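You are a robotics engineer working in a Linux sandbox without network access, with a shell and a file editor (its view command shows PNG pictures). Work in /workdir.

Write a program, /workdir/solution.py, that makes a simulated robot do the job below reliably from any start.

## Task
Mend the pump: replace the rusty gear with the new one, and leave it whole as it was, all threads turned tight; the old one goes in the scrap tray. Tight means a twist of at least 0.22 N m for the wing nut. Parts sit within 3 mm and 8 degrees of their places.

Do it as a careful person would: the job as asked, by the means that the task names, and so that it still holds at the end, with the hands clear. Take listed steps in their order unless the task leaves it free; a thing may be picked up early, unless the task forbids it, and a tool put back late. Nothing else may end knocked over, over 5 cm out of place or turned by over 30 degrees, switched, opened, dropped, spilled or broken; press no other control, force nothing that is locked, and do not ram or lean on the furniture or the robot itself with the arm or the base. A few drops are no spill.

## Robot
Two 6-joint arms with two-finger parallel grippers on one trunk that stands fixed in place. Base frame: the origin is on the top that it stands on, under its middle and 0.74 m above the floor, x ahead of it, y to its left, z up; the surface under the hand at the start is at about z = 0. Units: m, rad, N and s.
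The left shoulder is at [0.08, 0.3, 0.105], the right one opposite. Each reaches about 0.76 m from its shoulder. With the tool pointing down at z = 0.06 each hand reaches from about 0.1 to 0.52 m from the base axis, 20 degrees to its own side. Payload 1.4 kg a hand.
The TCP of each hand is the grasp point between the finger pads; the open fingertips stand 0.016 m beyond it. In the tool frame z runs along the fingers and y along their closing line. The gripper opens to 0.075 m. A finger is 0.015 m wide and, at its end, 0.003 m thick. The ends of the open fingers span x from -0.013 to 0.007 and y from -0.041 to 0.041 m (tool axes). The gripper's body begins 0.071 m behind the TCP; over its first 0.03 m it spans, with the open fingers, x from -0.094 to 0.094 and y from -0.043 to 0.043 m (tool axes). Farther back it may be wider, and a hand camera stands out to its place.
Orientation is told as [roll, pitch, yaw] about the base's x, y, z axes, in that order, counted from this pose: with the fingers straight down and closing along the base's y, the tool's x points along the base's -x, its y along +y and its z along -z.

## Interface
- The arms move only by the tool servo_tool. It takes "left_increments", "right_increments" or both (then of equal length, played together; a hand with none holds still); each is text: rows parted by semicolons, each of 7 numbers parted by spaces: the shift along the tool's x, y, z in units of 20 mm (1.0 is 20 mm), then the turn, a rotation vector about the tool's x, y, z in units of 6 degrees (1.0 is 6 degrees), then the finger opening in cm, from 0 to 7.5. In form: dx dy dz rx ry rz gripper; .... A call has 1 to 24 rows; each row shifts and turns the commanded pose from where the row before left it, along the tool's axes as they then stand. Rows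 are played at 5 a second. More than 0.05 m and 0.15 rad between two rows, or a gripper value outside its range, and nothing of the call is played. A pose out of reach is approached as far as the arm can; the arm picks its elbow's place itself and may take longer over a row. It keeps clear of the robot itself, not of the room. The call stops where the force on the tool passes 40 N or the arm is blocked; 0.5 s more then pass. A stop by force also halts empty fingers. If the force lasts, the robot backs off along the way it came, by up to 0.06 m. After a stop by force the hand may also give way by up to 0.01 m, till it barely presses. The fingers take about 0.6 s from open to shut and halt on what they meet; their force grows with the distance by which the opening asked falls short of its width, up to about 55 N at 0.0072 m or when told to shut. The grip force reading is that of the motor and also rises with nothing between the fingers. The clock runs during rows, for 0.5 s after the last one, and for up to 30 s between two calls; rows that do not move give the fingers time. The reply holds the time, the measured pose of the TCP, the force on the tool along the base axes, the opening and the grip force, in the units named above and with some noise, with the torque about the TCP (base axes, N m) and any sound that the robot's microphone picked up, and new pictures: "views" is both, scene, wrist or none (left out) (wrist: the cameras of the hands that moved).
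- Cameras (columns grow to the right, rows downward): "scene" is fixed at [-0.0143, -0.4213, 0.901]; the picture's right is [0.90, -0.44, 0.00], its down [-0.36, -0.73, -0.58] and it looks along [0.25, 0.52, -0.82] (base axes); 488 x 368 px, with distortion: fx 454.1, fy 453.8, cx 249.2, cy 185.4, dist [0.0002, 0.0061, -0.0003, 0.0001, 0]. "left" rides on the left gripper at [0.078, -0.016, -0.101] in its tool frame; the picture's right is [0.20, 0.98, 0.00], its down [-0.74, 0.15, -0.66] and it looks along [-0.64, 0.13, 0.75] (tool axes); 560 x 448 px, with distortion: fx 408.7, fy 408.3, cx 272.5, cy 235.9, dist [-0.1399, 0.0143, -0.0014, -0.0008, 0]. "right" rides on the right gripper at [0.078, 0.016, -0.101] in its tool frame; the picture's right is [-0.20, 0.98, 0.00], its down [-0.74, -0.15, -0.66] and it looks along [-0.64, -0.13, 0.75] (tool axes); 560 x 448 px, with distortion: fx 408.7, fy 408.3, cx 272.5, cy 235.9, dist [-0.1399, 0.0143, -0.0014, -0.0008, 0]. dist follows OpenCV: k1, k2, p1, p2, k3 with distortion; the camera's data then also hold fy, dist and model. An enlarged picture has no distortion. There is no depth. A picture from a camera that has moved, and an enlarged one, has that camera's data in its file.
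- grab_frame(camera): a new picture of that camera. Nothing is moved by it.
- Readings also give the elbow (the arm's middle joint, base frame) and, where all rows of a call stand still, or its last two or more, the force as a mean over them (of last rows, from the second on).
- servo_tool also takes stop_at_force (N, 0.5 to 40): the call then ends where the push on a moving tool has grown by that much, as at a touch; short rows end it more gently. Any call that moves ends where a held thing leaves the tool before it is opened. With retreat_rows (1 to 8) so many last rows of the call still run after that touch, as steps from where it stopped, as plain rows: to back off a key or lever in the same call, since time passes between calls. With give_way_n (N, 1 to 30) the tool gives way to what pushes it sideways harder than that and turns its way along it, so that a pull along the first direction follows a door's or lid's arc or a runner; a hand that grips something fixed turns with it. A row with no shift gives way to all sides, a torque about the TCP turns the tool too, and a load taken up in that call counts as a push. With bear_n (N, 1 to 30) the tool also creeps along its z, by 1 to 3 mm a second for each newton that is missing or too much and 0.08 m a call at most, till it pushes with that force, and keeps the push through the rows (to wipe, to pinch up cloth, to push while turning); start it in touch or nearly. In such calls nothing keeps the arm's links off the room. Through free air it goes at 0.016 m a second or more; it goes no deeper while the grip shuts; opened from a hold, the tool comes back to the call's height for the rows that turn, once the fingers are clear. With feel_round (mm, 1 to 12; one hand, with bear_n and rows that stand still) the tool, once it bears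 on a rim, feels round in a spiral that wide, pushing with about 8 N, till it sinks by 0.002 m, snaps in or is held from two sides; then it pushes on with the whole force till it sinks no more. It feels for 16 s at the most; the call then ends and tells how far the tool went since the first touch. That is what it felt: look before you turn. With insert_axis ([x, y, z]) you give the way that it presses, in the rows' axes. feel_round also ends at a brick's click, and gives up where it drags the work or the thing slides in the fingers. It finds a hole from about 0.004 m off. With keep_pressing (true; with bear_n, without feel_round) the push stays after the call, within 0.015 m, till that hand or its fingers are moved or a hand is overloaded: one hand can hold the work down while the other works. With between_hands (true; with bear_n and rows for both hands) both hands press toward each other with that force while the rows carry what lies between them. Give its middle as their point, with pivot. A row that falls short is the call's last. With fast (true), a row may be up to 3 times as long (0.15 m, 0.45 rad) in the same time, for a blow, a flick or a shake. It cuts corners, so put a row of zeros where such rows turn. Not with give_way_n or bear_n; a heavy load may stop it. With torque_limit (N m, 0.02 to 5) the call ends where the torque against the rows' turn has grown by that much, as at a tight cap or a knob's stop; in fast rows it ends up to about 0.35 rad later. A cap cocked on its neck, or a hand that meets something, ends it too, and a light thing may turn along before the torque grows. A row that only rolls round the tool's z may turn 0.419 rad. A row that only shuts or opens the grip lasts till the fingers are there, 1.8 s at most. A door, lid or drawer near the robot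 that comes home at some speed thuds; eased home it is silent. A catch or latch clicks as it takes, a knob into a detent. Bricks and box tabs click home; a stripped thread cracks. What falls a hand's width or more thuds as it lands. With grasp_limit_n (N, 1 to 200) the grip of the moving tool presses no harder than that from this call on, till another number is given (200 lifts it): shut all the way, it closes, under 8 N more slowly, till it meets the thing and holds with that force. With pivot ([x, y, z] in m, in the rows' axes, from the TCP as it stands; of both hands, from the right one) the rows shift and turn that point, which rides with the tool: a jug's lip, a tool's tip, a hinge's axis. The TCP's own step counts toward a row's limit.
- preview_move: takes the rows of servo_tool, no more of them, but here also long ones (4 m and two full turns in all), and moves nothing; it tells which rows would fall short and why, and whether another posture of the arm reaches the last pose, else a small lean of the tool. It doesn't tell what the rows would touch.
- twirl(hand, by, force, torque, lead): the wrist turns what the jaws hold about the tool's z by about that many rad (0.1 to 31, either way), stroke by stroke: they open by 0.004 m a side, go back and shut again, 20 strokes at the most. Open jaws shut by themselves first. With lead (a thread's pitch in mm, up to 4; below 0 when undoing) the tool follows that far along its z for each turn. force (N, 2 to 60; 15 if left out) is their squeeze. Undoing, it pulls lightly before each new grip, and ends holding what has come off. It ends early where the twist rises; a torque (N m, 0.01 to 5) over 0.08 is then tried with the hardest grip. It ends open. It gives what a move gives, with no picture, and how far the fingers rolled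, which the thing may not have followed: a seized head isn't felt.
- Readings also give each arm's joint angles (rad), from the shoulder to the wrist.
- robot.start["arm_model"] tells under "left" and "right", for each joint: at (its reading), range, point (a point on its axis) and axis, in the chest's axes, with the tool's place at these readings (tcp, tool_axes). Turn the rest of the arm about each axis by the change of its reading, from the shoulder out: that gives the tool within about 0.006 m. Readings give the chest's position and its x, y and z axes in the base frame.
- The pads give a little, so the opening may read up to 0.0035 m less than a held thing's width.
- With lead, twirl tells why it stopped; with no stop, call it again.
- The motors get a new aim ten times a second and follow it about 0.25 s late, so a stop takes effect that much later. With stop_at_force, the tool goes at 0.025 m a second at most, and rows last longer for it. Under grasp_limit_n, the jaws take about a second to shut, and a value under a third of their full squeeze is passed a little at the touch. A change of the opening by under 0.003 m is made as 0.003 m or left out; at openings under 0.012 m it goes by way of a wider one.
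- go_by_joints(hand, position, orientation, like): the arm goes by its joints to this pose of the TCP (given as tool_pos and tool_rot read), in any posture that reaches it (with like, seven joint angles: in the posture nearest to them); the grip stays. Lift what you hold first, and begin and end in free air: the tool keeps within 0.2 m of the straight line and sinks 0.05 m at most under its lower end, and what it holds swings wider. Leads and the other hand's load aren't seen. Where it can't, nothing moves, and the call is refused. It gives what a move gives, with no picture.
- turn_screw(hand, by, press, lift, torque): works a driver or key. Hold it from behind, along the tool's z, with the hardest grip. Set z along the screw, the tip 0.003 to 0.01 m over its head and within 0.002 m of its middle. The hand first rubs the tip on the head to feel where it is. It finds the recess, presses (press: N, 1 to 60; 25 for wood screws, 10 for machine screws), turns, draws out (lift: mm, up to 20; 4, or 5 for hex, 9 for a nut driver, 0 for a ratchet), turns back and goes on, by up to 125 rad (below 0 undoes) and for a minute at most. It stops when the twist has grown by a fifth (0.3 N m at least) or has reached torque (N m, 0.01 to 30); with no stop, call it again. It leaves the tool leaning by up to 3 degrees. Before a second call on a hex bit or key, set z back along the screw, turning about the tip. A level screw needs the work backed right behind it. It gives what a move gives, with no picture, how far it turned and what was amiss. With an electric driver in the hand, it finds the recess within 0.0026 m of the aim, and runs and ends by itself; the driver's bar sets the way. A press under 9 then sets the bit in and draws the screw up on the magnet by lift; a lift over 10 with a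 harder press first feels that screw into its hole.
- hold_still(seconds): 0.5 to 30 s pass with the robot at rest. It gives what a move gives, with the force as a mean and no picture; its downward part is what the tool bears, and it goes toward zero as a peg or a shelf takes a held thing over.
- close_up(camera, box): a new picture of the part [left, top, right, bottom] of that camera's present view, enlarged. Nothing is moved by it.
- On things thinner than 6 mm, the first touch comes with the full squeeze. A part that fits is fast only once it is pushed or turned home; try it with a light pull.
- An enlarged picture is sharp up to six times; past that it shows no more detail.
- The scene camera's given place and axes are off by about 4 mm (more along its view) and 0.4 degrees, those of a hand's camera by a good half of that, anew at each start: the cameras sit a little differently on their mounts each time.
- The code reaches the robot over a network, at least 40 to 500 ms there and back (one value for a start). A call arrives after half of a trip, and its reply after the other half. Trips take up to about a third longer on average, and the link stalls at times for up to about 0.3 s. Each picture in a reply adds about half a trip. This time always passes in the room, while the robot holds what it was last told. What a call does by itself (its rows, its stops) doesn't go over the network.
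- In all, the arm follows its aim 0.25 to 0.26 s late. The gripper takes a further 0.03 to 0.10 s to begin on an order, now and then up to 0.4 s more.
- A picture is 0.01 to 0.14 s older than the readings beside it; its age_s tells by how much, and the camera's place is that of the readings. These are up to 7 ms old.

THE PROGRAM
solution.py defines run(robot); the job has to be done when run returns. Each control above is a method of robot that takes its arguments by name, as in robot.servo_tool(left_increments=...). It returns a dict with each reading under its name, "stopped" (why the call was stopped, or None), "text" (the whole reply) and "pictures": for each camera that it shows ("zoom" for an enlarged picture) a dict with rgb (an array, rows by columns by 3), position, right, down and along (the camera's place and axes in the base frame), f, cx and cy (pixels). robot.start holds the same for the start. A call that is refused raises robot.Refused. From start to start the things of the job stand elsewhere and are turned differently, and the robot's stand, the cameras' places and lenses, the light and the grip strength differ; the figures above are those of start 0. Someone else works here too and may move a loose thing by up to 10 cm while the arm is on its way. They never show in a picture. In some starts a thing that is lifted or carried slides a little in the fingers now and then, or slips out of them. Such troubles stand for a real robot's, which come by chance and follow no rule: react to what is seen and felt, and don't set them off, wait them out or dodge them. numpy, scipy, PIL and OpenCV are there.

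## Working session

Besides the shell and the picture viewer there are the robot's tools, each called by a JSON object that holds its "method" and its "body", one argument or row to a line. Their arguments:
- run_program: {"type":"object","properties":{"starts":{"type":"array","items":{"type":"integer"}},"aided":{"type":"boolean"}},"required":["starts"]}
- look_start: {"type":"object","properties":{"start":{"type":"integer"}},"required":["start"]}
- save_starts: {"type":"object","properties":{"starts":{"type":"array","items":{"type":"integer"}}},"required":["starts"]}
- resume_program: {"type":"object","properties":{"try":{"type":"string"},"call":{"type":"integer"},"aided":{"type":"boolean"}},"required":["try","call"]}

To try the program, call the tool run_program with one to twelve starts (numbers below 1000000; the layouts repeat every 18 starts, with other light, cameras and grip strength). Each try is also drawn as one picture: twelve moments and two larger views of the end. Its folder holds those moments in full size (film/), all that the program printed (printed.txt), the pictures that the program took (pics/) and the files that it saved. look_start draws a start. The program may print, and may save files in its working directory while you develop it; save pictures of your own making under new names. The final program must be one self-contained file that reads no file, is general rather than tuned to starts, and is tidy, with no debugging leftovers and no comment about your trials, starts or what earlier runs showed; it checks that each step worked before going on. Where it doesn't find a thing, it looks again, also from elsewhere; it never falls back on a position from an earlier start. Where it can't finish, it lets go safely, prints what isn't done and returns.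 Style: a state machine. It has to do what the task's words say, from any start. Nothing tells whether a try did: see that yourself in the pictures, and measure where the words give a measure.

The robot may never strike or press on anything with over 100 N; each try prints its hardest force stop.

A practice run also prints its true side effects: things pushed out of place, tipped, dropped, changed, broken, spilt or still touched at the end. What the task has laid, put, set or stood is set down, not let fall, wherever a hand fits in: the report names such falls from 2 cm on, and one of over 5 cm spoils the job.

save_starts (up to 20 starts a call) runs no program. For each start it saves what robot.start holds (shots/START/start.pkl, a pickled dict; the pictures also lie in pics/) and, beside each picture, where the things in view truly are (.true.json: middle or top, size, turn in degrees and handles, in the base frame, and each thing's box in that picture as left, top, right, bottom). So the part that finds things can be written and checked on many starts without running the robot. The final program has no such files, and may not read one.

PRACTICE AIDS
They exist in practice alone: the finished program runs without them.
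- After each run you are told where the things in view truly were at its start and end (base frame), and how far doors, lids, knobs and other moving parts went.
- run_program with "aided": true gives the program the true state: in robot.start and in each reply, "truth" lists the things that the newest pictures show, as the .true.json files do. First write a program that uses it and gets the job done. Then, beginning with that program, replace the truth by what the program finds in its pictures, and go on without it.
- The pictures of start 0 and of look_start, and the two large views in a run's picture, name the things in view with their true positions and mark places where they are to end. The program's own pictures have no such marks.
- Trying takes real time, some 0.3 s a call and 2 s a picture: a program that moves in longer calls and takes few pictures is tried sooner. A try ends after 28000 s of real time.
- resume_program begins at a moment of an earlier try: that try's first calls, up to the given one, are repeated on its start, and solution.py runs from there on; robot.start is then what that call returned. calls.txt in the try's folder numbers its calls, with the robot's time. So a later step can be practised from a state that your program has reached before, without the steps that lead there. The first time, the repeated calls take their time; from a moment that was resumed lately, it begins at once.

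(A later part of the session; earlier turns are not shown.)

```bash
cd /workdir && cat src/c_models.py src/d_arm.py
```

```text
# ---------------------------------------------------------------- the things, in millimetres

TABLE, RED, BRASS, DULL_BRASS = (111, 140, 121), (150, 45, 25), (185, 145, 45), (125, 95, 30)
ALLOY, DULL_ALLOY, BLACK, IRON = (180, 180, 188), (105, 115, 112), (25, 25, 32), (62, 62, 66)
STEEL, BRIGHT, YELLOW, ORANGE = (195, 197, 203), (230, 230, 235), (205, 170, 30), (230, 170, 75)
PAPER = (225, 220, 205)
RUST, GREY, MIRRORED, HOLE = (120, 65, 20), (145, 142, 150), (95, 120, 104), (35, 40, 38)


def disc(x, y, radius, sides=24):
    angles = np.arange(sides) * 2 * np.pi / sides
    return (np.c_[np.cos(angles), np.sin(angles)] * radius * 1.004 + (x, y)) * MM


def slab(length, width, radius):
    angles = np.linspace(0, np.pi / 2, 6)
    return np.vstack([np.c_[np.cos(angles + k * np.pi / 2), np.sin(angles + k * np.pi / 2)] * radius
                      + np.multiply(signs, (length / 2 - radius, width / 2 - radius))
                      for k, signs in enumerate([(1, 1), (-1, 1), (-1, -1), (1, -1)])]) * MM


def solid(outline, z0, z1, *colours, **options):
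    return Prism(outline, z0 * MM, z1 * MM, *colours, **options)


def box(x0, x1, y0, y1):
    (x0, x1), (y0, y1) = sorted((x0, x1)), sorted((y0, y1))
    return np.array([(x1, y1), (x0, y1), (x0, y0), (x1, y0)]) * MM


# A finger's cross-sections from its tip back (tool z, x from and to, inner and outer face): as much of it as the
# hand's camera sees, and all of it.
FINGER = [(14.6, -5.1, 6.3, 0.1, 2.8), (-9.5, -25.8, 6.3, 0.4, 7.1), (-56.7, -59, 6.8, 3.7, 25.4), (-72, -60, 10, 3.7, 25.4)]
WHOLE_FINGER = [(14.6, -5.5, 6.5, 0.1, 2.8), (-9.5, -30, 7, 0.4, 7.5), (-51, -95, 8, 3, 26), (-72, -95, 10, 3, 26)]


def finger_model(*openings, sections=FINGER):
    """The fingers at an opening, or the room that they sweep between two."""
    model, inner, outer = [], min(openings) / MM / 2, max(openings) / MM / 2
    for side in (-1, 1):
        rings = [(z, box(x0, x1, side * (inner + y0), side * (outer + y1))) for z, x0, x1, y0, y1 in sections]
        for (z1, upper), (z0, lower), weight, spacing in zip(rings, rings[1:], (1, 1, 0), (0.5, 1.5, 9)):
            model.append(solid(lower, z0, z1, (40, 42, 42), upper=upper, weight=weight, spacing=spacing * MM))
    return model


def hide(view, model, pose, margin):
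    """Mark the pixels that a model covers, and a margin round them, as hidden."""
    mask = np.zeros(view.hidden.shape, np.uint8)
    for prism in model:
        corners = apply(inv(view.pose) @ pose, np.vstack([prism.low, prism.high]))
        if corners[:, 2].min() > 0.01:
            cv2.fillConvexPoly(mask, cv2.convexHull(np.round(view.pixels(corners)).astype(np.int32)), 1)
    view.hidden |= cv2.dilate(mask, cv2.getStructuringElement(cv2.MORPH_ELLIPSE, (2 * margin + 1,) * 2)) > 0


STUDS, DRIVE, IDLER = (-62, 62), -15, 15
STUD_TOP, PITCH, TOOTH = 103 * MM, 1.25 * MM, 36 * DEG
CASE = slab(150, 55.8, 10.5)


def mark(x, radius, z, colour=HOLE):
    """A hole, drawn as a dark spot on the face that it is in."""
    return solid(disc(x, 0, radius, 20), z, z + 0.1, colour, spacing=1.1 * MM)


def body_model():
    """What stays of the pump when it is stripped; x runs along it, from the drive gear to the idler."""
    model = [solid(slab(198.7, 88.3, 3), 0, 9.2, IRON, BLACK), solid(CASE, 9.2, 55, RED, weight=0.7),
             solid(disc(DRIVE, 0, 5.9, 16), 55, 99, (35, 36, 50), BLACK, weight=0.6)]
    model += [mark(x, 18.7, 55, (50, 12, 10)) for x in (DRIVE, IDLER)]
    for side, x in zip((-1, 1), STUDS):
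        port = frame((0, 0, 25.5 * MM), about_x(-side * np.pi / 2))
        model += [solid(disc(0, 0, 9.9, 6), 28, 35, BRASS, place=port, weight=0.4),
                  solid(disc(0, 0, 7.9, 12), 35, 45.4, YELLOW, place=port),
                  solid(disc(x, 0, 4, 12), 55, 101.8, (120, 110, 110), weight=0),
                  solid(disc(x, 0, 2.95, 12), 101.8, STUD_TOP / MM, BRIGHT, spacing=0.8 * MM)]
        model += [solid(disc(88.1 * side, y, 4.8, 12), 9.2, 15, STEEL) for y in (-32, 32)]
    return model


def gear_model(*colours, **options):
    fine = dict(spacing=1.2 * MM, **options)
    tooth = np.array([(10.5, -2), (14, -2.35), (17.6, -0.8), (17.6, 0.8), (14, 2.35), (10.5, 2)]) * MM
    return [solid(disc(0, 0, 11.2, 20), 20, 37.8, *colours, **fine), solid(disc(0, 0, 5.9, 16), 0, 63.3, *colours, **fine),
            solid(disc(0, 0, 5.9, 16), 63.3, 65, *colours, upper=disc(0, 0, 4.7, 16), **fine),
            *(solid(tooth, 20, 37.8, *colours, place=flat(0, 0, 0, k * TOOTH), **fine) for k in range(10))]


def plate_model():
    return [solid(CASE, 0, 8, ORANGE, DULL_BRASS), *(mark(x, 5.1, 8) for x in STUDS), *(mark(x, 6.6, 8) for x in (DRIVE, IDLER))]


def cover_model():
    return [solid(CASE, 0, 22, ALLOY, DULL_ALLOY), solid(disc(IDLER, 0, 11.5), 22, 27, ALLOY, weight=0),
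            solid(disc(DRIVE, 0, 11.9), 22, 26.4, BLACK, weight=1.5), *(mark(x, 4.5, 22) for x in STUDS)]


def tumbled_cover_model():
    block = solid(CASE, 0, 22, ALLOY, (140, 140, 142), stress=(0.7, 1.6, 1.3))
    return [block, *cover_model()[1:], *(mark(x, 4.5, -0.1) for x in STUDS), *(mark(x, 6.2, -0.1) for x in (DRIVE, IDLER))]


def ring(outer, inner, *rest, **options):
    sector = np.vstack([disc(0, 0, outer)[:3], disc(0, 0, inner)[[2, 0]]])
    return [solid(sector, *rest, place=flat(0, 0, 0, k * 30 * DEG), **options) for k in range(12)]


def washer_model(*colours, **options):
    return ring(11.05, 4.7, 1, 7, *colours, spacing=0.8 * MM, **options)


def nut_model():
    wing, brass = np.array([(8, 0.2), (18.6, 12.8), (18.4, 18.9), (11.8, 20.1), (6.7, 8.4)]) * MM, (150, 118, 35)
    fine = dict(spacing=MM, stress=(0.6, 1.2, 1.2))
    return ring(8, 3.8, 0.5, 9.1, brass, **fine) + [
        solid(wing, -1.75, 1.75, brass, place=frame(R=about_z(yaw) @ about_x(np.pi / 2)), **fine) for yaw in (0, np.pi)]


def tray_model():
    walls = [box(side * 71, side * 75, -54, 54) for side in (-1, 1)] + [box(-74, 74, side * 51, side * 55) for side in (-1, 1)]
    return [solid(box(-72, 72, -52, 52), 0, 4, YELLOW, weight=0), *(solid(wall, 0, 35, YELLOW, spacing=2.5 * MM) for wall in walls)]


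def leaflet_model():
    board = solid(box(-210, 210, -96, -92), 0, 265, PAPER, upper=box(-210, 210, 40, 44), spacing=6 * MM)
    return [board, solid(box(-210, 210, -92, 96), 0, 3, (150, 150, 145), weight=0)]


def shell(model, spacing):
    """Points all over a model, about that far apart or as far as those of its own edges."""
    points = []
    for prism in model:
        step = max(spacing, prism.spacing)
        high, low = (np.vstack([rim[::round(step / prism.spacing)], corners[::-(-len(corners) // 8)]])
                     for rim, corners in zip(prism.rims, (prism.high, prism.low)))
        points += [np.linspace(low, high, int(norm(high[0] - low[0]) / step / 1.5) + 2),
                   np.linspace(high, high.mean(0), 4)[1:, ::2], np.linspace(low, low.mean(0), 4)[1:, ::2]]
    return np.vstack([group.reshape(-1, 3) for group in points])


@functools.lru_cache(maxsize=None)
def hand_shell(*openings):
    """Points on what of a hand may touch something: fingers, body, camera and wrist."""
    fingers = finger_model(*openings, sections=WHOLE_FINGER)
    blocks = [solid(box(-96, 10, -45, 45), -110, -70, BLACK), solid(box(58, 97, -36, 36), -125, -82, BLACK)]
    return np.vstack([shell(fingers[::3], 4 * MM), shell(fingers[1::3] + fingers[2::3], 6 * MM), shell(blocks, 10 * MM),
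                      shell([solid(box(-100, 40, -50, 50), -220, -110, BLACK)], 20 * MM)])


# ---------------------------------------------------------------- the arms

class Chain:
    """Kinematics of one arm (a swivel, three parallel hinges, a side hinge and a roll) from its description."""

    def __init__(self, start, hand):
        model, chest = start['arm_model'][hand], np.array(start['chest position'])
        self.joints = [i for i, axis in enumerate(model['axis']) if norm(axis) > 0.5]
        self.rest, self.limits = np.array(model['at'])[self.joints], np.array(model['range'])[self.joints]
        self.points, self.axes = np.array(model['point'])[self.joints] + chest, unit(model['axis'])[self.joints]
        u, _, v = np.linalg.svd(np.array(model['tool_axes']).T)
        self.tool = frame(model['tcp'] + chest, u @ v)
        askew = np.arcsin(self.axes[5] @ self.axes[3]) * np.sign(np.cross(self.axes[5], self.axes[4]) @ self.axes[3])
        square = nudged(np.eye(4), np.r_[0, 0, 0, self.axes[4] * askew], self.points[4])
        self.axes[5], self.points[5] = square[:3, :3] @ self.axes[5], apply(square, self.points[5])
        self.tool, self.rest[4] = square @ self.tool, self.rest[4] + askew
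        self.base = self.points[0] * (1, 1, 0)
        self.wrist = self.points[5] + self.axes[5] * ((self.points[4] - self.points[5]) @ self.axes[5])
        side = self.axes[4] * np.sign(self.axes[4, 0])
        self.wrist_axes = np.array([side, self.axes[1], np.cross(side, self.axes[1])]).T

    def forward(self, q):
        """The tool's pose, its Jacobian and the joints' places."""
        R, t, axes, points = np.eye(3), np.zeros(3), [], []
        for axis, point, angle in zip(self.axes, self.points, q - self.rest):
            axes.append(R @ axis)
            points.append(R @ point + t)
            step = turn(axis * angle)
            t, R = t + R @ (point - step @ point), R @ step
        pose, axes, points = frame(t, R) @ self.tool, np.array(axes), np.array(points)
        return pose, np.vstack([np.cross(axes, pose[:3, 3] - points).T, axes.T]), points

    def bearing(self, point):
        return float(np.arctan2(point[1] - self.base[1], point[0] - self.base[0]))

    def in_plane(self, point):
        return complex(norm((point - self.base)[:2]), point[2])

    def solve(self, pose):
        """Joint angles for a pose, elbow up and whatever the limits; None if it is too far away."""
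        move = pose @ inv(self.tool)
        wrist = apply(move, self.wrist)
        swivel = self.bearing(wrist) - self.bearing(self.wrist)
        R = self.wrist_axes.T @ about_z(-swivel) @ move[:3, :3] @ self.wrist_axes
        pitch, side, roll = np.arctan2(R[0, 2], R[2, 2]), np.arcsin(np.clip(-R[1, 2], -1, 1)), np.arctan2(R[1, 0], R[1, 1])
        shoulder, elbow, hinge = (self.in_plane(point) for point in self.points[1:4])
        upper, fore = elbow - shoulder, hinge - elbow
        span = self.in_plane(wrist) - (self.in_plane(self.wrist) - hinge) * np.exp(-1j * pitch) - shoulder
        cosine = (abs(upper) ** 2 + abs(span) ** 2 - abs(fore) ** 2) / (2 * abs(upper) * abs(span))
        if abs(cosine) > 0.995:
            return None
        lifted = abs(upper) * np.exp(1j * (np.angle(span) + np.arccos(cosine)))
        first, second = np.angle(upper / lifted), np.angle(fore / (span - lifted))
        signs = np.sign([self.axes[0, 2], 1, 1, 1, self.axes[4, 0], self.axes[5, 2]])
        return self.rest + signs * (swivel, first, second - first, pitch - second, side, roll)

    def slack(self, q):
        """How far the tightest joint is from its end, in rad; below 0 if out of reach."""
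        return -1.0 if q is None else float(np.minimum(q - self.limits[:, 0], self.limits[:, 1] - q).min())

    def room(self, pose):
        return self.slack(self.solve(pose))


def tool_pose(position, yaw, lean=0.0):
    """Fingers down and turned by yaw; lean tips them away from the hand's camera."""
    return frame(position, about_z(yaw) @ about_y(-lean) @ FINGERS_DOWN)


def measure_mount(picture, tool, opening):
    """Where a hand's camera truly sits in the tool frame, from the fingers' outline in its picture."""
    view, fingers = View(picture), finger_model(opening)
    view.pose = inv(tool) @ view.pose
    view.hidden[int(0.83 * view.height):] = True
    start, _ = slide(view, fingers, np.eye(4), 9 * MM)
    fit = refine(view, fingers, start, spread(3, 0.2), reaches=(14, 8, 4, 2.5, 2.5), prior=np.eye(4))
    return inv(fit.pose) @ view.pose, fit.score
```

```bash
cd /workdir && cat src/e_hand.py src/f_things.py
```

```text
WIDE, PADS, ROOM = 75 * MM, (0, 0, 11 * MM), 0.05


class Hand:
    """An arm with its gripper and camera. It takes and gives true poses, and learns what its readings are off by.

    errors holds six joint offsets, a shift of the base, a shift of the tool, and what is left at this posture.
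    """
    LOCAL = spread(0.9, 0.3)

    def __init__(self, robot, side):
        self.robot, self.side = robot, side
        self.chain = Chain(robot.start, side)
        self.errors, self.read = np.zeros(18), None
        self.note(robot.start)
        self.aim, self.trim, self.sag, self.opening = self.read, np.zeros(6), 0.0, min(self.width, WIDE)
        self.mount, self.mount_score = measure_mount(robot.start['pictures'][side], self.read, self.width)
        roots = np.diag(np.r_[np.multiply((1, 0.9, 0.7, 2.2, 1.7, 3), DEG), np.multiply((8, 8, 3, 1.3, 1, 1), MM), np.zeros(6)])
        roots[6:9, :6] = -self.slopes()[:3, :6] @ roots[:6, :6]
        self.doubt = roots @ roots.T
        self.doubt[12:, 12:] = self.LOCAL
        self.errors[8:10] = -2 * MM, -1.9 * MM

    def note(self, reply):
        def value(name):
            return np.array(reply[self.side + '_' + name])
        before = self.read
        self.read = frame(value('tool_pos'), Rotation.from_euler('xyz', value('tool_rot')).as_matrix() @ FINGERS_DOWN)
        self.angles = self.chain.solve(self.read)
        if self.angles is None:
            self.angles = value('joint angles')[self.chain.joints]
        self.width, self.force, self.torque = float(value('width')), value('force'), value('ft_torque')
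        self.stopped, self.picture = reply.get('stopped'), reply.get('pictures', {}).get(self.side)
        self.touched = "on the row's line" in (self.stopped or '')
        if before is not None:
            way = gap(before, self.read)
            kept = 0.9 * np.exp(-norm(way[:3]) / 0.15 - norm(way[3:]) / 1.5)
            self.errors[12:] *= kept
            self.doubt[12:] *= kept
            self.doubt[:, 12:] *= kept
            self.doubt[12:, 12:] += (1 - kept ** 2) * self.LOCAL

    def pose_at(self, angles):
        T = self.chain.forward(angles + self.errors[:6])[0]
        T = shifted(T, self.errors[6:9] + T[:3, :3] @ self.errors[9:12])
        return nudged(T, self.errors[12:], T[:3, 3])

    @property
    def pose(self):
        return self.pose_at(self.angles)

    @property
    def aimed(self):
        """The joint angles that the arm was last sent to."""
        angles = self.chain.solve(nudged(self.aim, -self.trim, self.aim[:3, 3]))
        return self.angles if angles is None else angles

    @property
    def goal(self):
        return self.pose_at(self.aimed)

    def angles_for(self, pose):
        T = nudged(pose, -self.errors[12:], pose[:3, 3])
        angles = self.chain.solve(shifted(T, -self.errors[6:9] - T[:3, :3] @ self.errors[9:12]))
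        return None if angles is None else angles - self.errors[:6]

    def room(self, *poses):
        """How far the joints stay from their ends at all these poses; below 0 if one is out of reach."""
        return min(self.chain.slack(self.angles_for(pose)) for pose in poses)

    def within_reach(self, pose, lean=28, inward=0.3, room=ROOM, pivot=PADS):
        """This pose or else one that leans outward, and then is drawn in, as little as will do; None if none does."""
        outward = unit((pose[:3, 3] - self.chain.base) * (1, 1, 0))
        changes = [(angle, inward and max(angle - 20, 0) * 5 * MM) for angle in range(lean)]
        for angle, drawn in changes + [(lean, drawn) for drawn in np.arange(0.04, inward, 0.012)]:
            other = nudged(pose, np.r_[-outward * drawn, np.cross(outward, UP) * angle * DEG], apply(pose, pivot))
            if self.room(other) >= room:
                return other
        return None

    def facing(self, point, yaw, distance):
        """A pose from which the camera has a point well in view, that far beyond the fingers."""
        ahead = np.array([-0.25, 0, 1]) * distance
        pose = tool_pose(point, yaw) @ frame(-ahead)
        eased = self.within_reach(pose, pivot=ahead)
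        return pose if eased is None else eased

    def withdrawn(self, angles, height, reach=np.inf):
        """This posture with the tool raised to at least that height and drawn in to at most that reach."""
        pose = self.pose_at(angles)
        out = (pose[:3, 3] - self.chain.base) * (1, 1, 0)
        shift = UP * max(height - pose[2, 3], 0) - unit(out) * max(norm(out) - reach, 0)
        other = self.within_reach(shifted(pose, shift)) if norm(shift) > 4 * MM else None
        return angles if other is None else self.angles_for(other)

    def posture(self, bearing, reach, height, roll, lean):
        """Joint angles from the tool's place round the arm's foot; the angles, in degrees, count outward."""
        bearing, roll = np.multiply((bearing, roll), np.sign(self.chain.base[1]) * DEG)
        R = about_z(bearing) @ about_y(-lean * DEG) @ about_z(roll) @ FINGERS_DOWN
        return self.chain.solve(frame(self.chain.base + about_z(bearing) @ (reach, 0, height), R))

    def slopes(self):
        """How the true pose changes with the errors."""
        T, jacobian, _ = self.chain.forward(self.angles + self.errors[:6])
        return np.hstack([jacobian, np.eye(6)[:, :3], np.vstack([T[:3, :3], np.zeros((3, 3))]), np.eye(6)])

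    def snapshot(self):
        """The camera's present picture with the readings that go with it."""
        if self.picture is None:
            self.picture = self.robot.grab_frame(camera=self.side)['pictures'][self.side]
        return self.picture, self.angles, self.width

    def view(self, snapshot=None):
        picture, angles, width = snapshot or self.snapshot()
        view, pose = View(picture), self.pose_at(angles)
        view.pose = pose @ self.mount
        view.hidden[int(0.83 * view.height):] = True
        hide(view, finger_model(width), pose, 4)
        return view

    def sight(self, model, pose, others=()):
        """Correct the errors by a look at something whose pose is known; tells whether it was seen."""
        view, slopes, here = self.view(), self.slopes(), self.pose
        doubt = slopes @ self.doubt @ slopes.T
        middle = np.mean([prism.middle for prism in model], 0)
        span = 3 * np.sqrt(np.trace(doubt[:3, :3]) + np.trace(doubt[3:, 3:]) * norm(apply(pose, middle) - here[:3, 3]) ** 2)
        start, _ = slide(view, model, pose, span + 3 * MM, others, middle)
        fit = refine(view, model, start, doubt, apply(inv(pose), here[:3, 3]), others, (12, 8, 5, 3, 2.5), pose)
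        if fit.score < 0.38 or fit.edges < 60:
            return False
        gain = self.doubt @ slopes.T @ np.linalg.inv(doubt)
        self.errors += gain @ gap(here, pose @ inv(fit.pose) @ here)
        self.doubt += gain @ (fit.doubt - doubt) @ gain.T
        return True

    def play(self, steps, look=False, **options):
        """Play steps of (joint angles, opening); None keeps either as it is. Tells why it stopped, if it did."""
        for first in range(0, len(steps), 24):
            aims, rows = [self.aim], []
            for angles, opening in steps[first:first + 24]:
                aim = aims[-1] if angles is None else self.chain.forward(angles)[0]
                aims.append(aim if angles is None else nudged(aim, self.trim, aim[:3, 3]))
                self.opening = self.opening if opening is None else float(np.clip(opening, 0, WIDE))
                move = inv(aims[-2]) @ aims[-1]
                rows.append(np.r_[move[:3, 3] / 0.02, turn_vector(move[:3, :3]) / (6 * DEG), self.opening * 100])
            options[self.side + '_increments'] = ';'.join(' '.join('%.5f' % value for value in row) for row in rows)
            if look and first + 24 >= len(steps):
                options['views'] = 'wrist'
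            reply = self.robot.servo_tool(**options)
            self.note(reply)
            self.aim = aims[-1]
            if self.touched:
                way = unit(aims[-1][:3, 3] - aims[0][:3, 3])
                self.aim = min(aims, key=lambda aim: norm(gap(aim, self.read) * (1, 1, 1, 0.1, 0.1, 0.1)))
                self.aim = shifted(self.aim, way * (way @ (self.read - self.aim)[:3, 3]))
            elif self.stopped or 'feel_round' in options or 'out of reach' in reply['text']:
                self.aim = self.read
            if self.stopped:
                break
        return self.stopped

    def steps(self, poses, opening=None):
        """Steps through these poses, each brought within the joints' ranges."""
        steps = []
        for pose in poses:
            eased = self.within_reach(pose, 10, 0, ROOM / 2)
            angles = self.angles_for(pose if eased is None else eased)
            if angles is not None:
                steps.append((np.clip(angles, self.chain.limits[:, 0] + 0.02, self.chain.limits[:, 1] - 0.02), opening))
        return steps

    def line(self, start, end, stride=25 * MM, angle=0.1):
        way = gap(start, end)
        count = int(np.ceil(max(norm(way[:3]) / stride, norm(way[3:]) / angle, 1)))
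        return [blend(start, end, (i + 1) / count) for i in range(count)]

    def sweep(self, start, end):
        """Joint angles for rows that go evenly from one posture to another."""
        count = 1
        while True:
            way = np.linspace(start, end, count + 1)
            poses = [self.chain.forward(angles)[0] for angles in way]
            moves = np.array([gap(a, b) for a, b in zip(poses, poses[1:])])
            excess = max(np.linalg.norm(moves[:, :3], axis=1).max() / 0.032, np.linalg.norm(moves[:, 3:], axis=1).max() / 0.12)
            if excess <= 1:
                return list(way[1:])
            count = int(count * excess) + 1

    def move(self, pose, opening=None, stride=25 * MM, **options):
        return self.play(self.steps(self.line(self.goal, pose, stride), opening), **options)

    def settle(self, pose, within=0.8 * MM, tries=3):
        """In free air: go to a pose close by, and aim off for what the soft joints leave undone."""
        for _ in range(tries):
            miss = gap(self.pose, pose)
            if norm(miss[:3]) < within and norm(miss[3:]) < within / 0.08:
                break
            goal = self.goal
            self.trim = self.trim + gap(self.pose, goal)
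            self.play(self.steps(self.line(goal, pose)))

    def press(self, pose, force):
        """Go straight toward a pose till something is in the way; tells how far short of it the tool stays.

        The joints' friction feels like a touch too, so a touch counts only if a harder push gains nothing.
        """
        way, short = unit((pose - self.pose)[:3, 3]), np.inf
        for push in force + np.array([0, 4, 4, 5, 6, 7]):
            self.move(pose, stride=2.5 * MM, stop_at_force=float(push))
            before, short = short, way @ (pose - self.pose)[:3, 3]
            if not self.touched or before - short < 1.2 * MM:
                break
        return short

    def relax(self):
        """Stop pushing up or down."""
        return self.move(shifted(self.goal, UP * (self.pose - self.goal)[2, 3]))

    def bear(self, sag):
        """Allow for a load that pulls the arm down by so much, and bends it in a way not yet seen."""
        self.doubt[12:, 12:] += self.LOCAL * abs(sag - self.sag) / (5 * MM)
        self.trim, self.sag = self.trim + np.r_[UP * (sag - self.sag), 0, 0, 0], sag

    def regain(self):
        """In free air: if the arm stands far from its aim, take where it stands for the aim."""
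        miss = gap(self.read, self.aim)
        if norm(miss[:3]) > 12 * MM or norm(miss[3:]) > 2 * DEG:
            self.aim, self.trim = self.read, np.zeros(6)

    def grip(self, opening, rows=2, **options):
        return self.play([(None, opening)] * rows, **options)


# ---------------------------------------------------------------- finding things

CELL = 2.5 * MM
GRID = np.stack(np.meshgrid(np.arange(-0.2, 0.75, CELL), np.arange(-0.7, 0.7, CELL), [0.0], indexing='ij'), -1)[:, :, 0]


def cells(points):
    index = np.round((np.asarray(points)[..., :2] - GRID[0, 0, :2]) / CELL).astype(int)
    return np.clip(index[..., 0], 0, GRID.shape[0] - 1), np.clip(index[..., 1], 0, GRID.shape[1] - 1)


def near(point, radius):
    """Which cells lie within a radius of a point, seen from above."""
    return np.linalg.norm(GRID[..., :2] - point[:2], axis=-1) < radius


def grown(grid, margin):
    size = 2 * max(round(margin / CELL), 1) + 1
    return cv2.dilate(grid.astype(np.float32), cv2.getStructuringElement(cv2.MORPH_ELLIPSE, (size, size)))


def depth_in(mask):
    """How far each cell lies within a mask."""
    return cv2.distanceTransform(mask.astype(np.uint8), cv2.DIST_L2, 5) * CELL


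def heights_of(bodies):
    """How high these bodies stand over each cell."""
    heights, solids = np.zeros(GRID.shape[:2], np.float32), []
    for prism, pose in [(prism, pose) for model, pose in bodies for prism in model]:
        low, high = apply(pose, prism.low), apply(pose, prism.high)
        rings = np.linspace(low, high, int(norm((high - low).mean(0)[:2]) / (8 * MM)) + 2)
        solids += [np.vstack(pair) for pair in zip(rings, rings[1:])]
    for corners in sorted(solids, key=lambda corners: corners[:, 2].max()):
        outline = cv2.convexHull(np.stack(cells(corners)[::-1], -1).astype(np.int32))
        cv2.fillConvexPoly(heights, outline, float(corners[:, 2].max()))
    return heights


def is_table(tones):
    green, warm = np.moveaxis(tones[..., 1:] - tone(TABLE)[1:], -1, 0)
    return (green < 0.075) & (green > -0.2) & (np.abs(warm) < 0.13) & (green - warm < 0.085) & (tones[..., 0] > 3.9)


def unfold(view, heights, others):
    """The picture laid out over the cells at these heights, without its colour cast.

    Gives its tones, which cells it shows, and the tones of what is known to lie behind them.
    """
    points = apply(inv(view.pose), GRID + np.multiply.outer(heights, UP))
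    pixels, ranges = view.pixels(points), np.linalg.norm(points, axis=-1)
    seen, behind = view.shows(pixels) & (points[..., 2] > 0.6 * ranges), np.zeros(GRID.shape)
    distance, behind[seen], _ = cast(view, others, unit(points[seen]))
    seen[seen] = distance > ranges[seen]
    tones = view.sample(pixels, 0.8)
    sample = view.smoothed[0.8][::4, ::4].reshape(-1, 3)
    table = sample[(np.abs(sample[:, 1] - sample[:, 2] + 0.2) < 0.11) & (np.abs(sample[:, 2]) < 0.2) & (sample[:, 0] > 4.4)]
    return tones - (np.median(table, 0) - tone(TABLE) if len(table) > 200 else 0), seen, behind


class Thing:
    """Something to be found in pictures. Its pose is None while it is not known where it is.

    looks: its colour from above, the size and height of that patch in mm, and the turn after which it looks alike.
    tumbles: the turns that lead to other ways in which it can rest.
    """

    def __init__(self, name, model, looks, tumbles=()):
        colour, size, level, self.period = looks
        self.name, self.model, self.colour, self.size, self.level = name, model, tone(colour), size * MM, level * MM
        self.shell = shell(model, 5 * MM)
        self.middle = (self.shell.min(0) + self.shell.max(0)) / 2
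        self.rests = [np.eye(4), *map(self.standing, tumbles)]
        self.pose = self.last_pose = None

    def model_at(self, pose):
        return self.model

    def lose(self):
        self.last_pose, self.pose = self.pose, None

    def standing(self, R):
        """The pose in which, turned so, it touches the table with its middle over the origin."""
        return frame(-(R @ self.middle) * (1, 1, 0) - UP * (self.shell @ R[2]).min(), R)

    def rest_at(self, pose):
        """Which of its rests a pose is most like."""
        return int(np.argmax([rest[2, :3] @ pose[2, :3] for rest in self.rests]))

    def resting(self, pose, floor=0.0):
        """The pose like this one in which it rests on a level floor."""
        rest = self.rests[self.rest_at(pose)]
        level = frame(UP * (floor + rest[2, 3]), swing(pose[:3, :3] @ rest[2, :3], UP) @ pose[:3, :3])
        return shifted(level, (apply(pose, self.middle) - apply(level, self.middle)) * (1, 1, 0))

    def shown_by(self, fit):
        return fit.score > 0.34 and fit.evidence > 14 and fit.edges >= 25 + min(self.size / MM * 0.85, 102)

    def spot(self, view, pose, others, span, turns=(0.0,), doubt=spread((6, 6, 1.5), (0.8, 0.8, 8))):
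        """Fit it within span of this pose, and turned about the vertical by about one of the turns."""
        model, centre = self.model_at(pose), apply(pose, self.middle)
        tries = [slide(view, model, nudged(pose, np.r_[0, 0, 0, UP * angle], centre), span, others, self.middle, np.eye(3)[:2])
                 for angle in turns]
        fits = [refine(view, model, start, doubt, self.middle, others, (8, 5, 3, 2.5))
                for start, _ in sorted(tries, key=lambda found: -found[1])[:2]]
        return max(fits, key=lambda fit: fit.score + fit.holds + self.shown_by(fit))

    def leads(self, views, others, likely, most):
        """Views and places where its colour shows in a patch of its size, the most telling first."""
        leads, tolerance = [], np.abs(self.colour) * (0, 0.3, 0.3) + (0.7, 0.2, 0.2)
        ground = heights_of(others)
        for view in views:
            tones, seen, behind = unfold(view, ground + self.level, others)
            unlike, unexplained = ((((tones - other) / tolerance) ** 2).sum(-1) for other in (self.colour, behind))
            like = np.exp(-unlike) * seen * ~is_table(tones) * (unlike < unexplained)
            like = cv2.resize(like.astype(np.float32), None, fx=0.5, fy=0.5, interpolation=cv2.INTER_AREA)
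            close, wide = (cv2.GaussianBlur(like, (0, 0), share * self.size / CELL) for share in (0.15, 0.4))
            patches = cv2.resize(close - 2 * wide, seen.shape[::-1]) * likely
            for _ in range(most):
                peak = np.unravel_index(np.argmax(patches), patches.shape)
                leads.append((patches[peak], view, GRID[peak] + UP * ground[peak]))
                patches[near(GRID[peak], 0.8 * self.size)] = 0
        return [(view, place) for strength, view, place in sorted(leads, key=lambda lead: -lead[0])[:most] if strength > 0.01]

    def seek(self, views, others, likely=1.0, **options):
        """Its pose as these views show it, or None. The place that most edges speak for wins."""
        fits, best = [], None
        for view, place in self.leads(views, others, likely, 8):
            for rest in self.rests:
                pose = shifted(rest, place - apply(rest, self.middle) * (1, 1, 0))
                period = 2 * np.pi if lies(rest) else max(self.period, DEG)
                turns = np.arange(0, period - 1e-6, (18 if self.size < 30 * MM else 12) * DEG)
                fits.append(self.spot(view, pose, others, 0.3 * self.size + 8 * MM, turns, **options))
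            fits = list(filter(self.shown_by, fits))
            best = max(fits, key=lambda fit: fit.evidence + self.backing(fit, fits), default=None)
            if best and best.score > 0.42 and self.backing(best, fits) > 60:
                break
        return best and best.pose

    def backing(self, fit, fits):
        """The evidence of all those fits that agree with this one."""
        return sum(other.evidence for other in fits
                   if norm((other.pose - fit.pose)[:3, 3]) < 12 * MM and norm((other.pose - fit.pose)[:3, 2]) < 0.3)


class Hold:
    """A way to grip a part, in mm: its thickness between the pads, the opening to get at it, the point between the
    pads, and how far the fingertips go beyond that. The fingers close along the y of axes.

    sink: how far the fingers are pushed down before they shut, to catch what lies flat on the table.
    """

    def __init__(self, thickness, opening, point, depth=3.6, axes=np.eye(3), sink=0):
        self.thickness, self.opening, self.sink = thickness * MM, opening * MM, sink * MM
        self.place, self.touch = frame(np.multiply(point, MM), axes), np.array([0, 0, FINGER[0][0] - depth]) * MM
        self.shut = self.thickness - 7 * MM
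        self.tips = np.array([(x * MM, y * self.opening / 2, FINGER[0][0] * MM) for x in (-6, 6) for y in (-1, 1)])

    def grip(self, spin, lean):
        """The tool's pose in the part's frame."""
        return self.place @ tool_pose((0, 0, 0), spin, lean) @ frame(-self.touch)

    def squared(self, grip):
        """A grip as it is once the pads have centred the part and lie flat on it."""
        grip = inv(self.place) @ grip
        touch, closing = apply(grip, self.touch), unit(grip[:3, 1] * (1, 1, 0))
        return self.place @ nudged(grip, np.r_[-closing * (touch @ closing), turn_vector(swing(grip[:3, 1], closing))], touch)


class Part(Thing):
    """A part of the pump. Its place is 'pump' (on its seat), 'table' (loose anywhere), 'tray' or 'hand'.

    seat, in mm: x and z of its foot on the pump, the height at which it first meets the pump, and that at which it
    is clear of it. holds: the first is the one for fitting it. loose, lying: its model as it looks on the table,
    and tumbled. tip: how many degrees it may lean when it is stood up. sag: how far it pulls the arm down, in mm.
    """

    def __init__(self, name, model, looks, seat, holds, tumbles=(), loose=None, lying=None, tip=0, sag=0):
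        super().__init__(name, model, looks, tumbles)
        x, z, self.entry, self.clear = np.multiply(seat, MM)
        self.seat, self.holds, self.tip, self.sag = flat(x, 0, z), holds, tip * DEG, sag * MM
        self.loose, self.lying = loose or model, lying or loose or model
        self.round = self.period < 1
        self.spins = self.period > 0 and np.ptp(self.shell[:, 0]) < 50 * MM
        self.place = 'pump'

    def model_at(self, pose):
        return self.lying if lies(pose) else self.loose if self.place == 'table' else self.model

    def lose(self):
        super().lose()
        self.place = 'table'

    def floor(self, pose, ground):
        """The height of the table or the tray under it; None if it is over something else."""
        highest = float(ground[cells(apply(pose, self.shell))].max())
        return highest if highest < 7 * MM else None

    def landed(self, view, pose, ground):
        """This pose moved along the line of sight till it touches the ground."""
        shifts = np.outer(np.arange(-20, 21) * MM, unit(apply(pose, self.middle) - view.pose[:3, 3]))
        points = apply(pose, self.shell) + shifts[:, None]
        free = np.flatnonzero((points[..., 2] > -grown(-ground, CELL)[cells(points)]).all(1))
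        return shifted(pose, shifts[free[-1]]) if len(free) else pose

    def spot(self, view, pose, others, span, turns=(0.0,)):
        """On a bare floor it rests level, on other things at any slant. A grazing look doesn't tell how far off it is."""
        model, ground = self.model_at(pose), heights_of(others)
        if span < 12 * MM and unit(apply(pose, self.middle) - view.pose[:3, 3])[2] > -0.5:
            start, _ = slide(view, model, pose, span, others, self.middle)
            return refine(view, model, start, spread(2, (0.8, 0.8, 4)), self.middle, others, (8, 5, 3, 2.5))
        floor = self.floor(pose, ground)
        fit = super().spot(view, pose if floor is None else self.resting(pose, floor), others, span, turns)
        if self.floor(fit.pose, ground) is not None:
            return fit if floor is not None else super().spot(view, self.resting(fit.pose), others, span)
        centre = apply(fit.pose, self.middle)
        tips = [np.zeros(3)] + [about_z(yaw * DEG) @ (25 * DEG, 0, 0) for yaw in range(0, 360, 60) if fit.score > 0.15]
        free = max((refine(view, model, nudged(fit.pose, np.r_[0, 0, 0, tip], centre), spread(6, 15), self.middle, others)
                    for tip in tips), key=lambda fit: fit.evidence)
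        level, propped = (refine(view, model, self.landed(view, start.pose, ground), spread((3, 3, 1), (0.8, 0.8, 5)),
                                 self.middle, others, (4, 2.5)) for start in (fit, free))
        return max((level, 0.1), (propped, 0.06), (free, 0), key=lambda pair: pair[0].score + pair[1] + pair[0].holds)[0]

    def grips(self, pose, holds):
        """Holds and grips that come from above and close along a fairly level line, each with its kind."""
        base = pose[2, :3] if lies(pose) else UP
        bottom = min((self.shell @ base).min(), 0)
        leans = (0, 10, -10, 20, -20, 28, -28, 34, -34, 41, -41, 48, -48, 55, -55) if lies(pose) else (0, 3, 6, 9, 12, 16, 20, 25, -5, -10)
        for hold in holds:
            up = base @ hold.place[:3, :3]
            spins = np.arange(0, 360, 15 if self.round and not lies(pose) else 180) * DEG
            for spin in spins + np.arctan2(up[1], up[0]) * (self.round and lies(pose)):
                ahead, aside, _ = up @ about_z(spin)
                for lean in leans if abs(aside) < 0.55 else ():
                    grip = hold.grip(spin, lean * DEG - np.arctan2(ahead, up[2]))
                    rise = max(bottom + 3.2 * MM - (apply(grip, hold.tips) @ base).min(), 0)
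                    yield (hold, lean, (self.round and not lies(pose)) or spin), hold, shifted(grip, base * rise)
```

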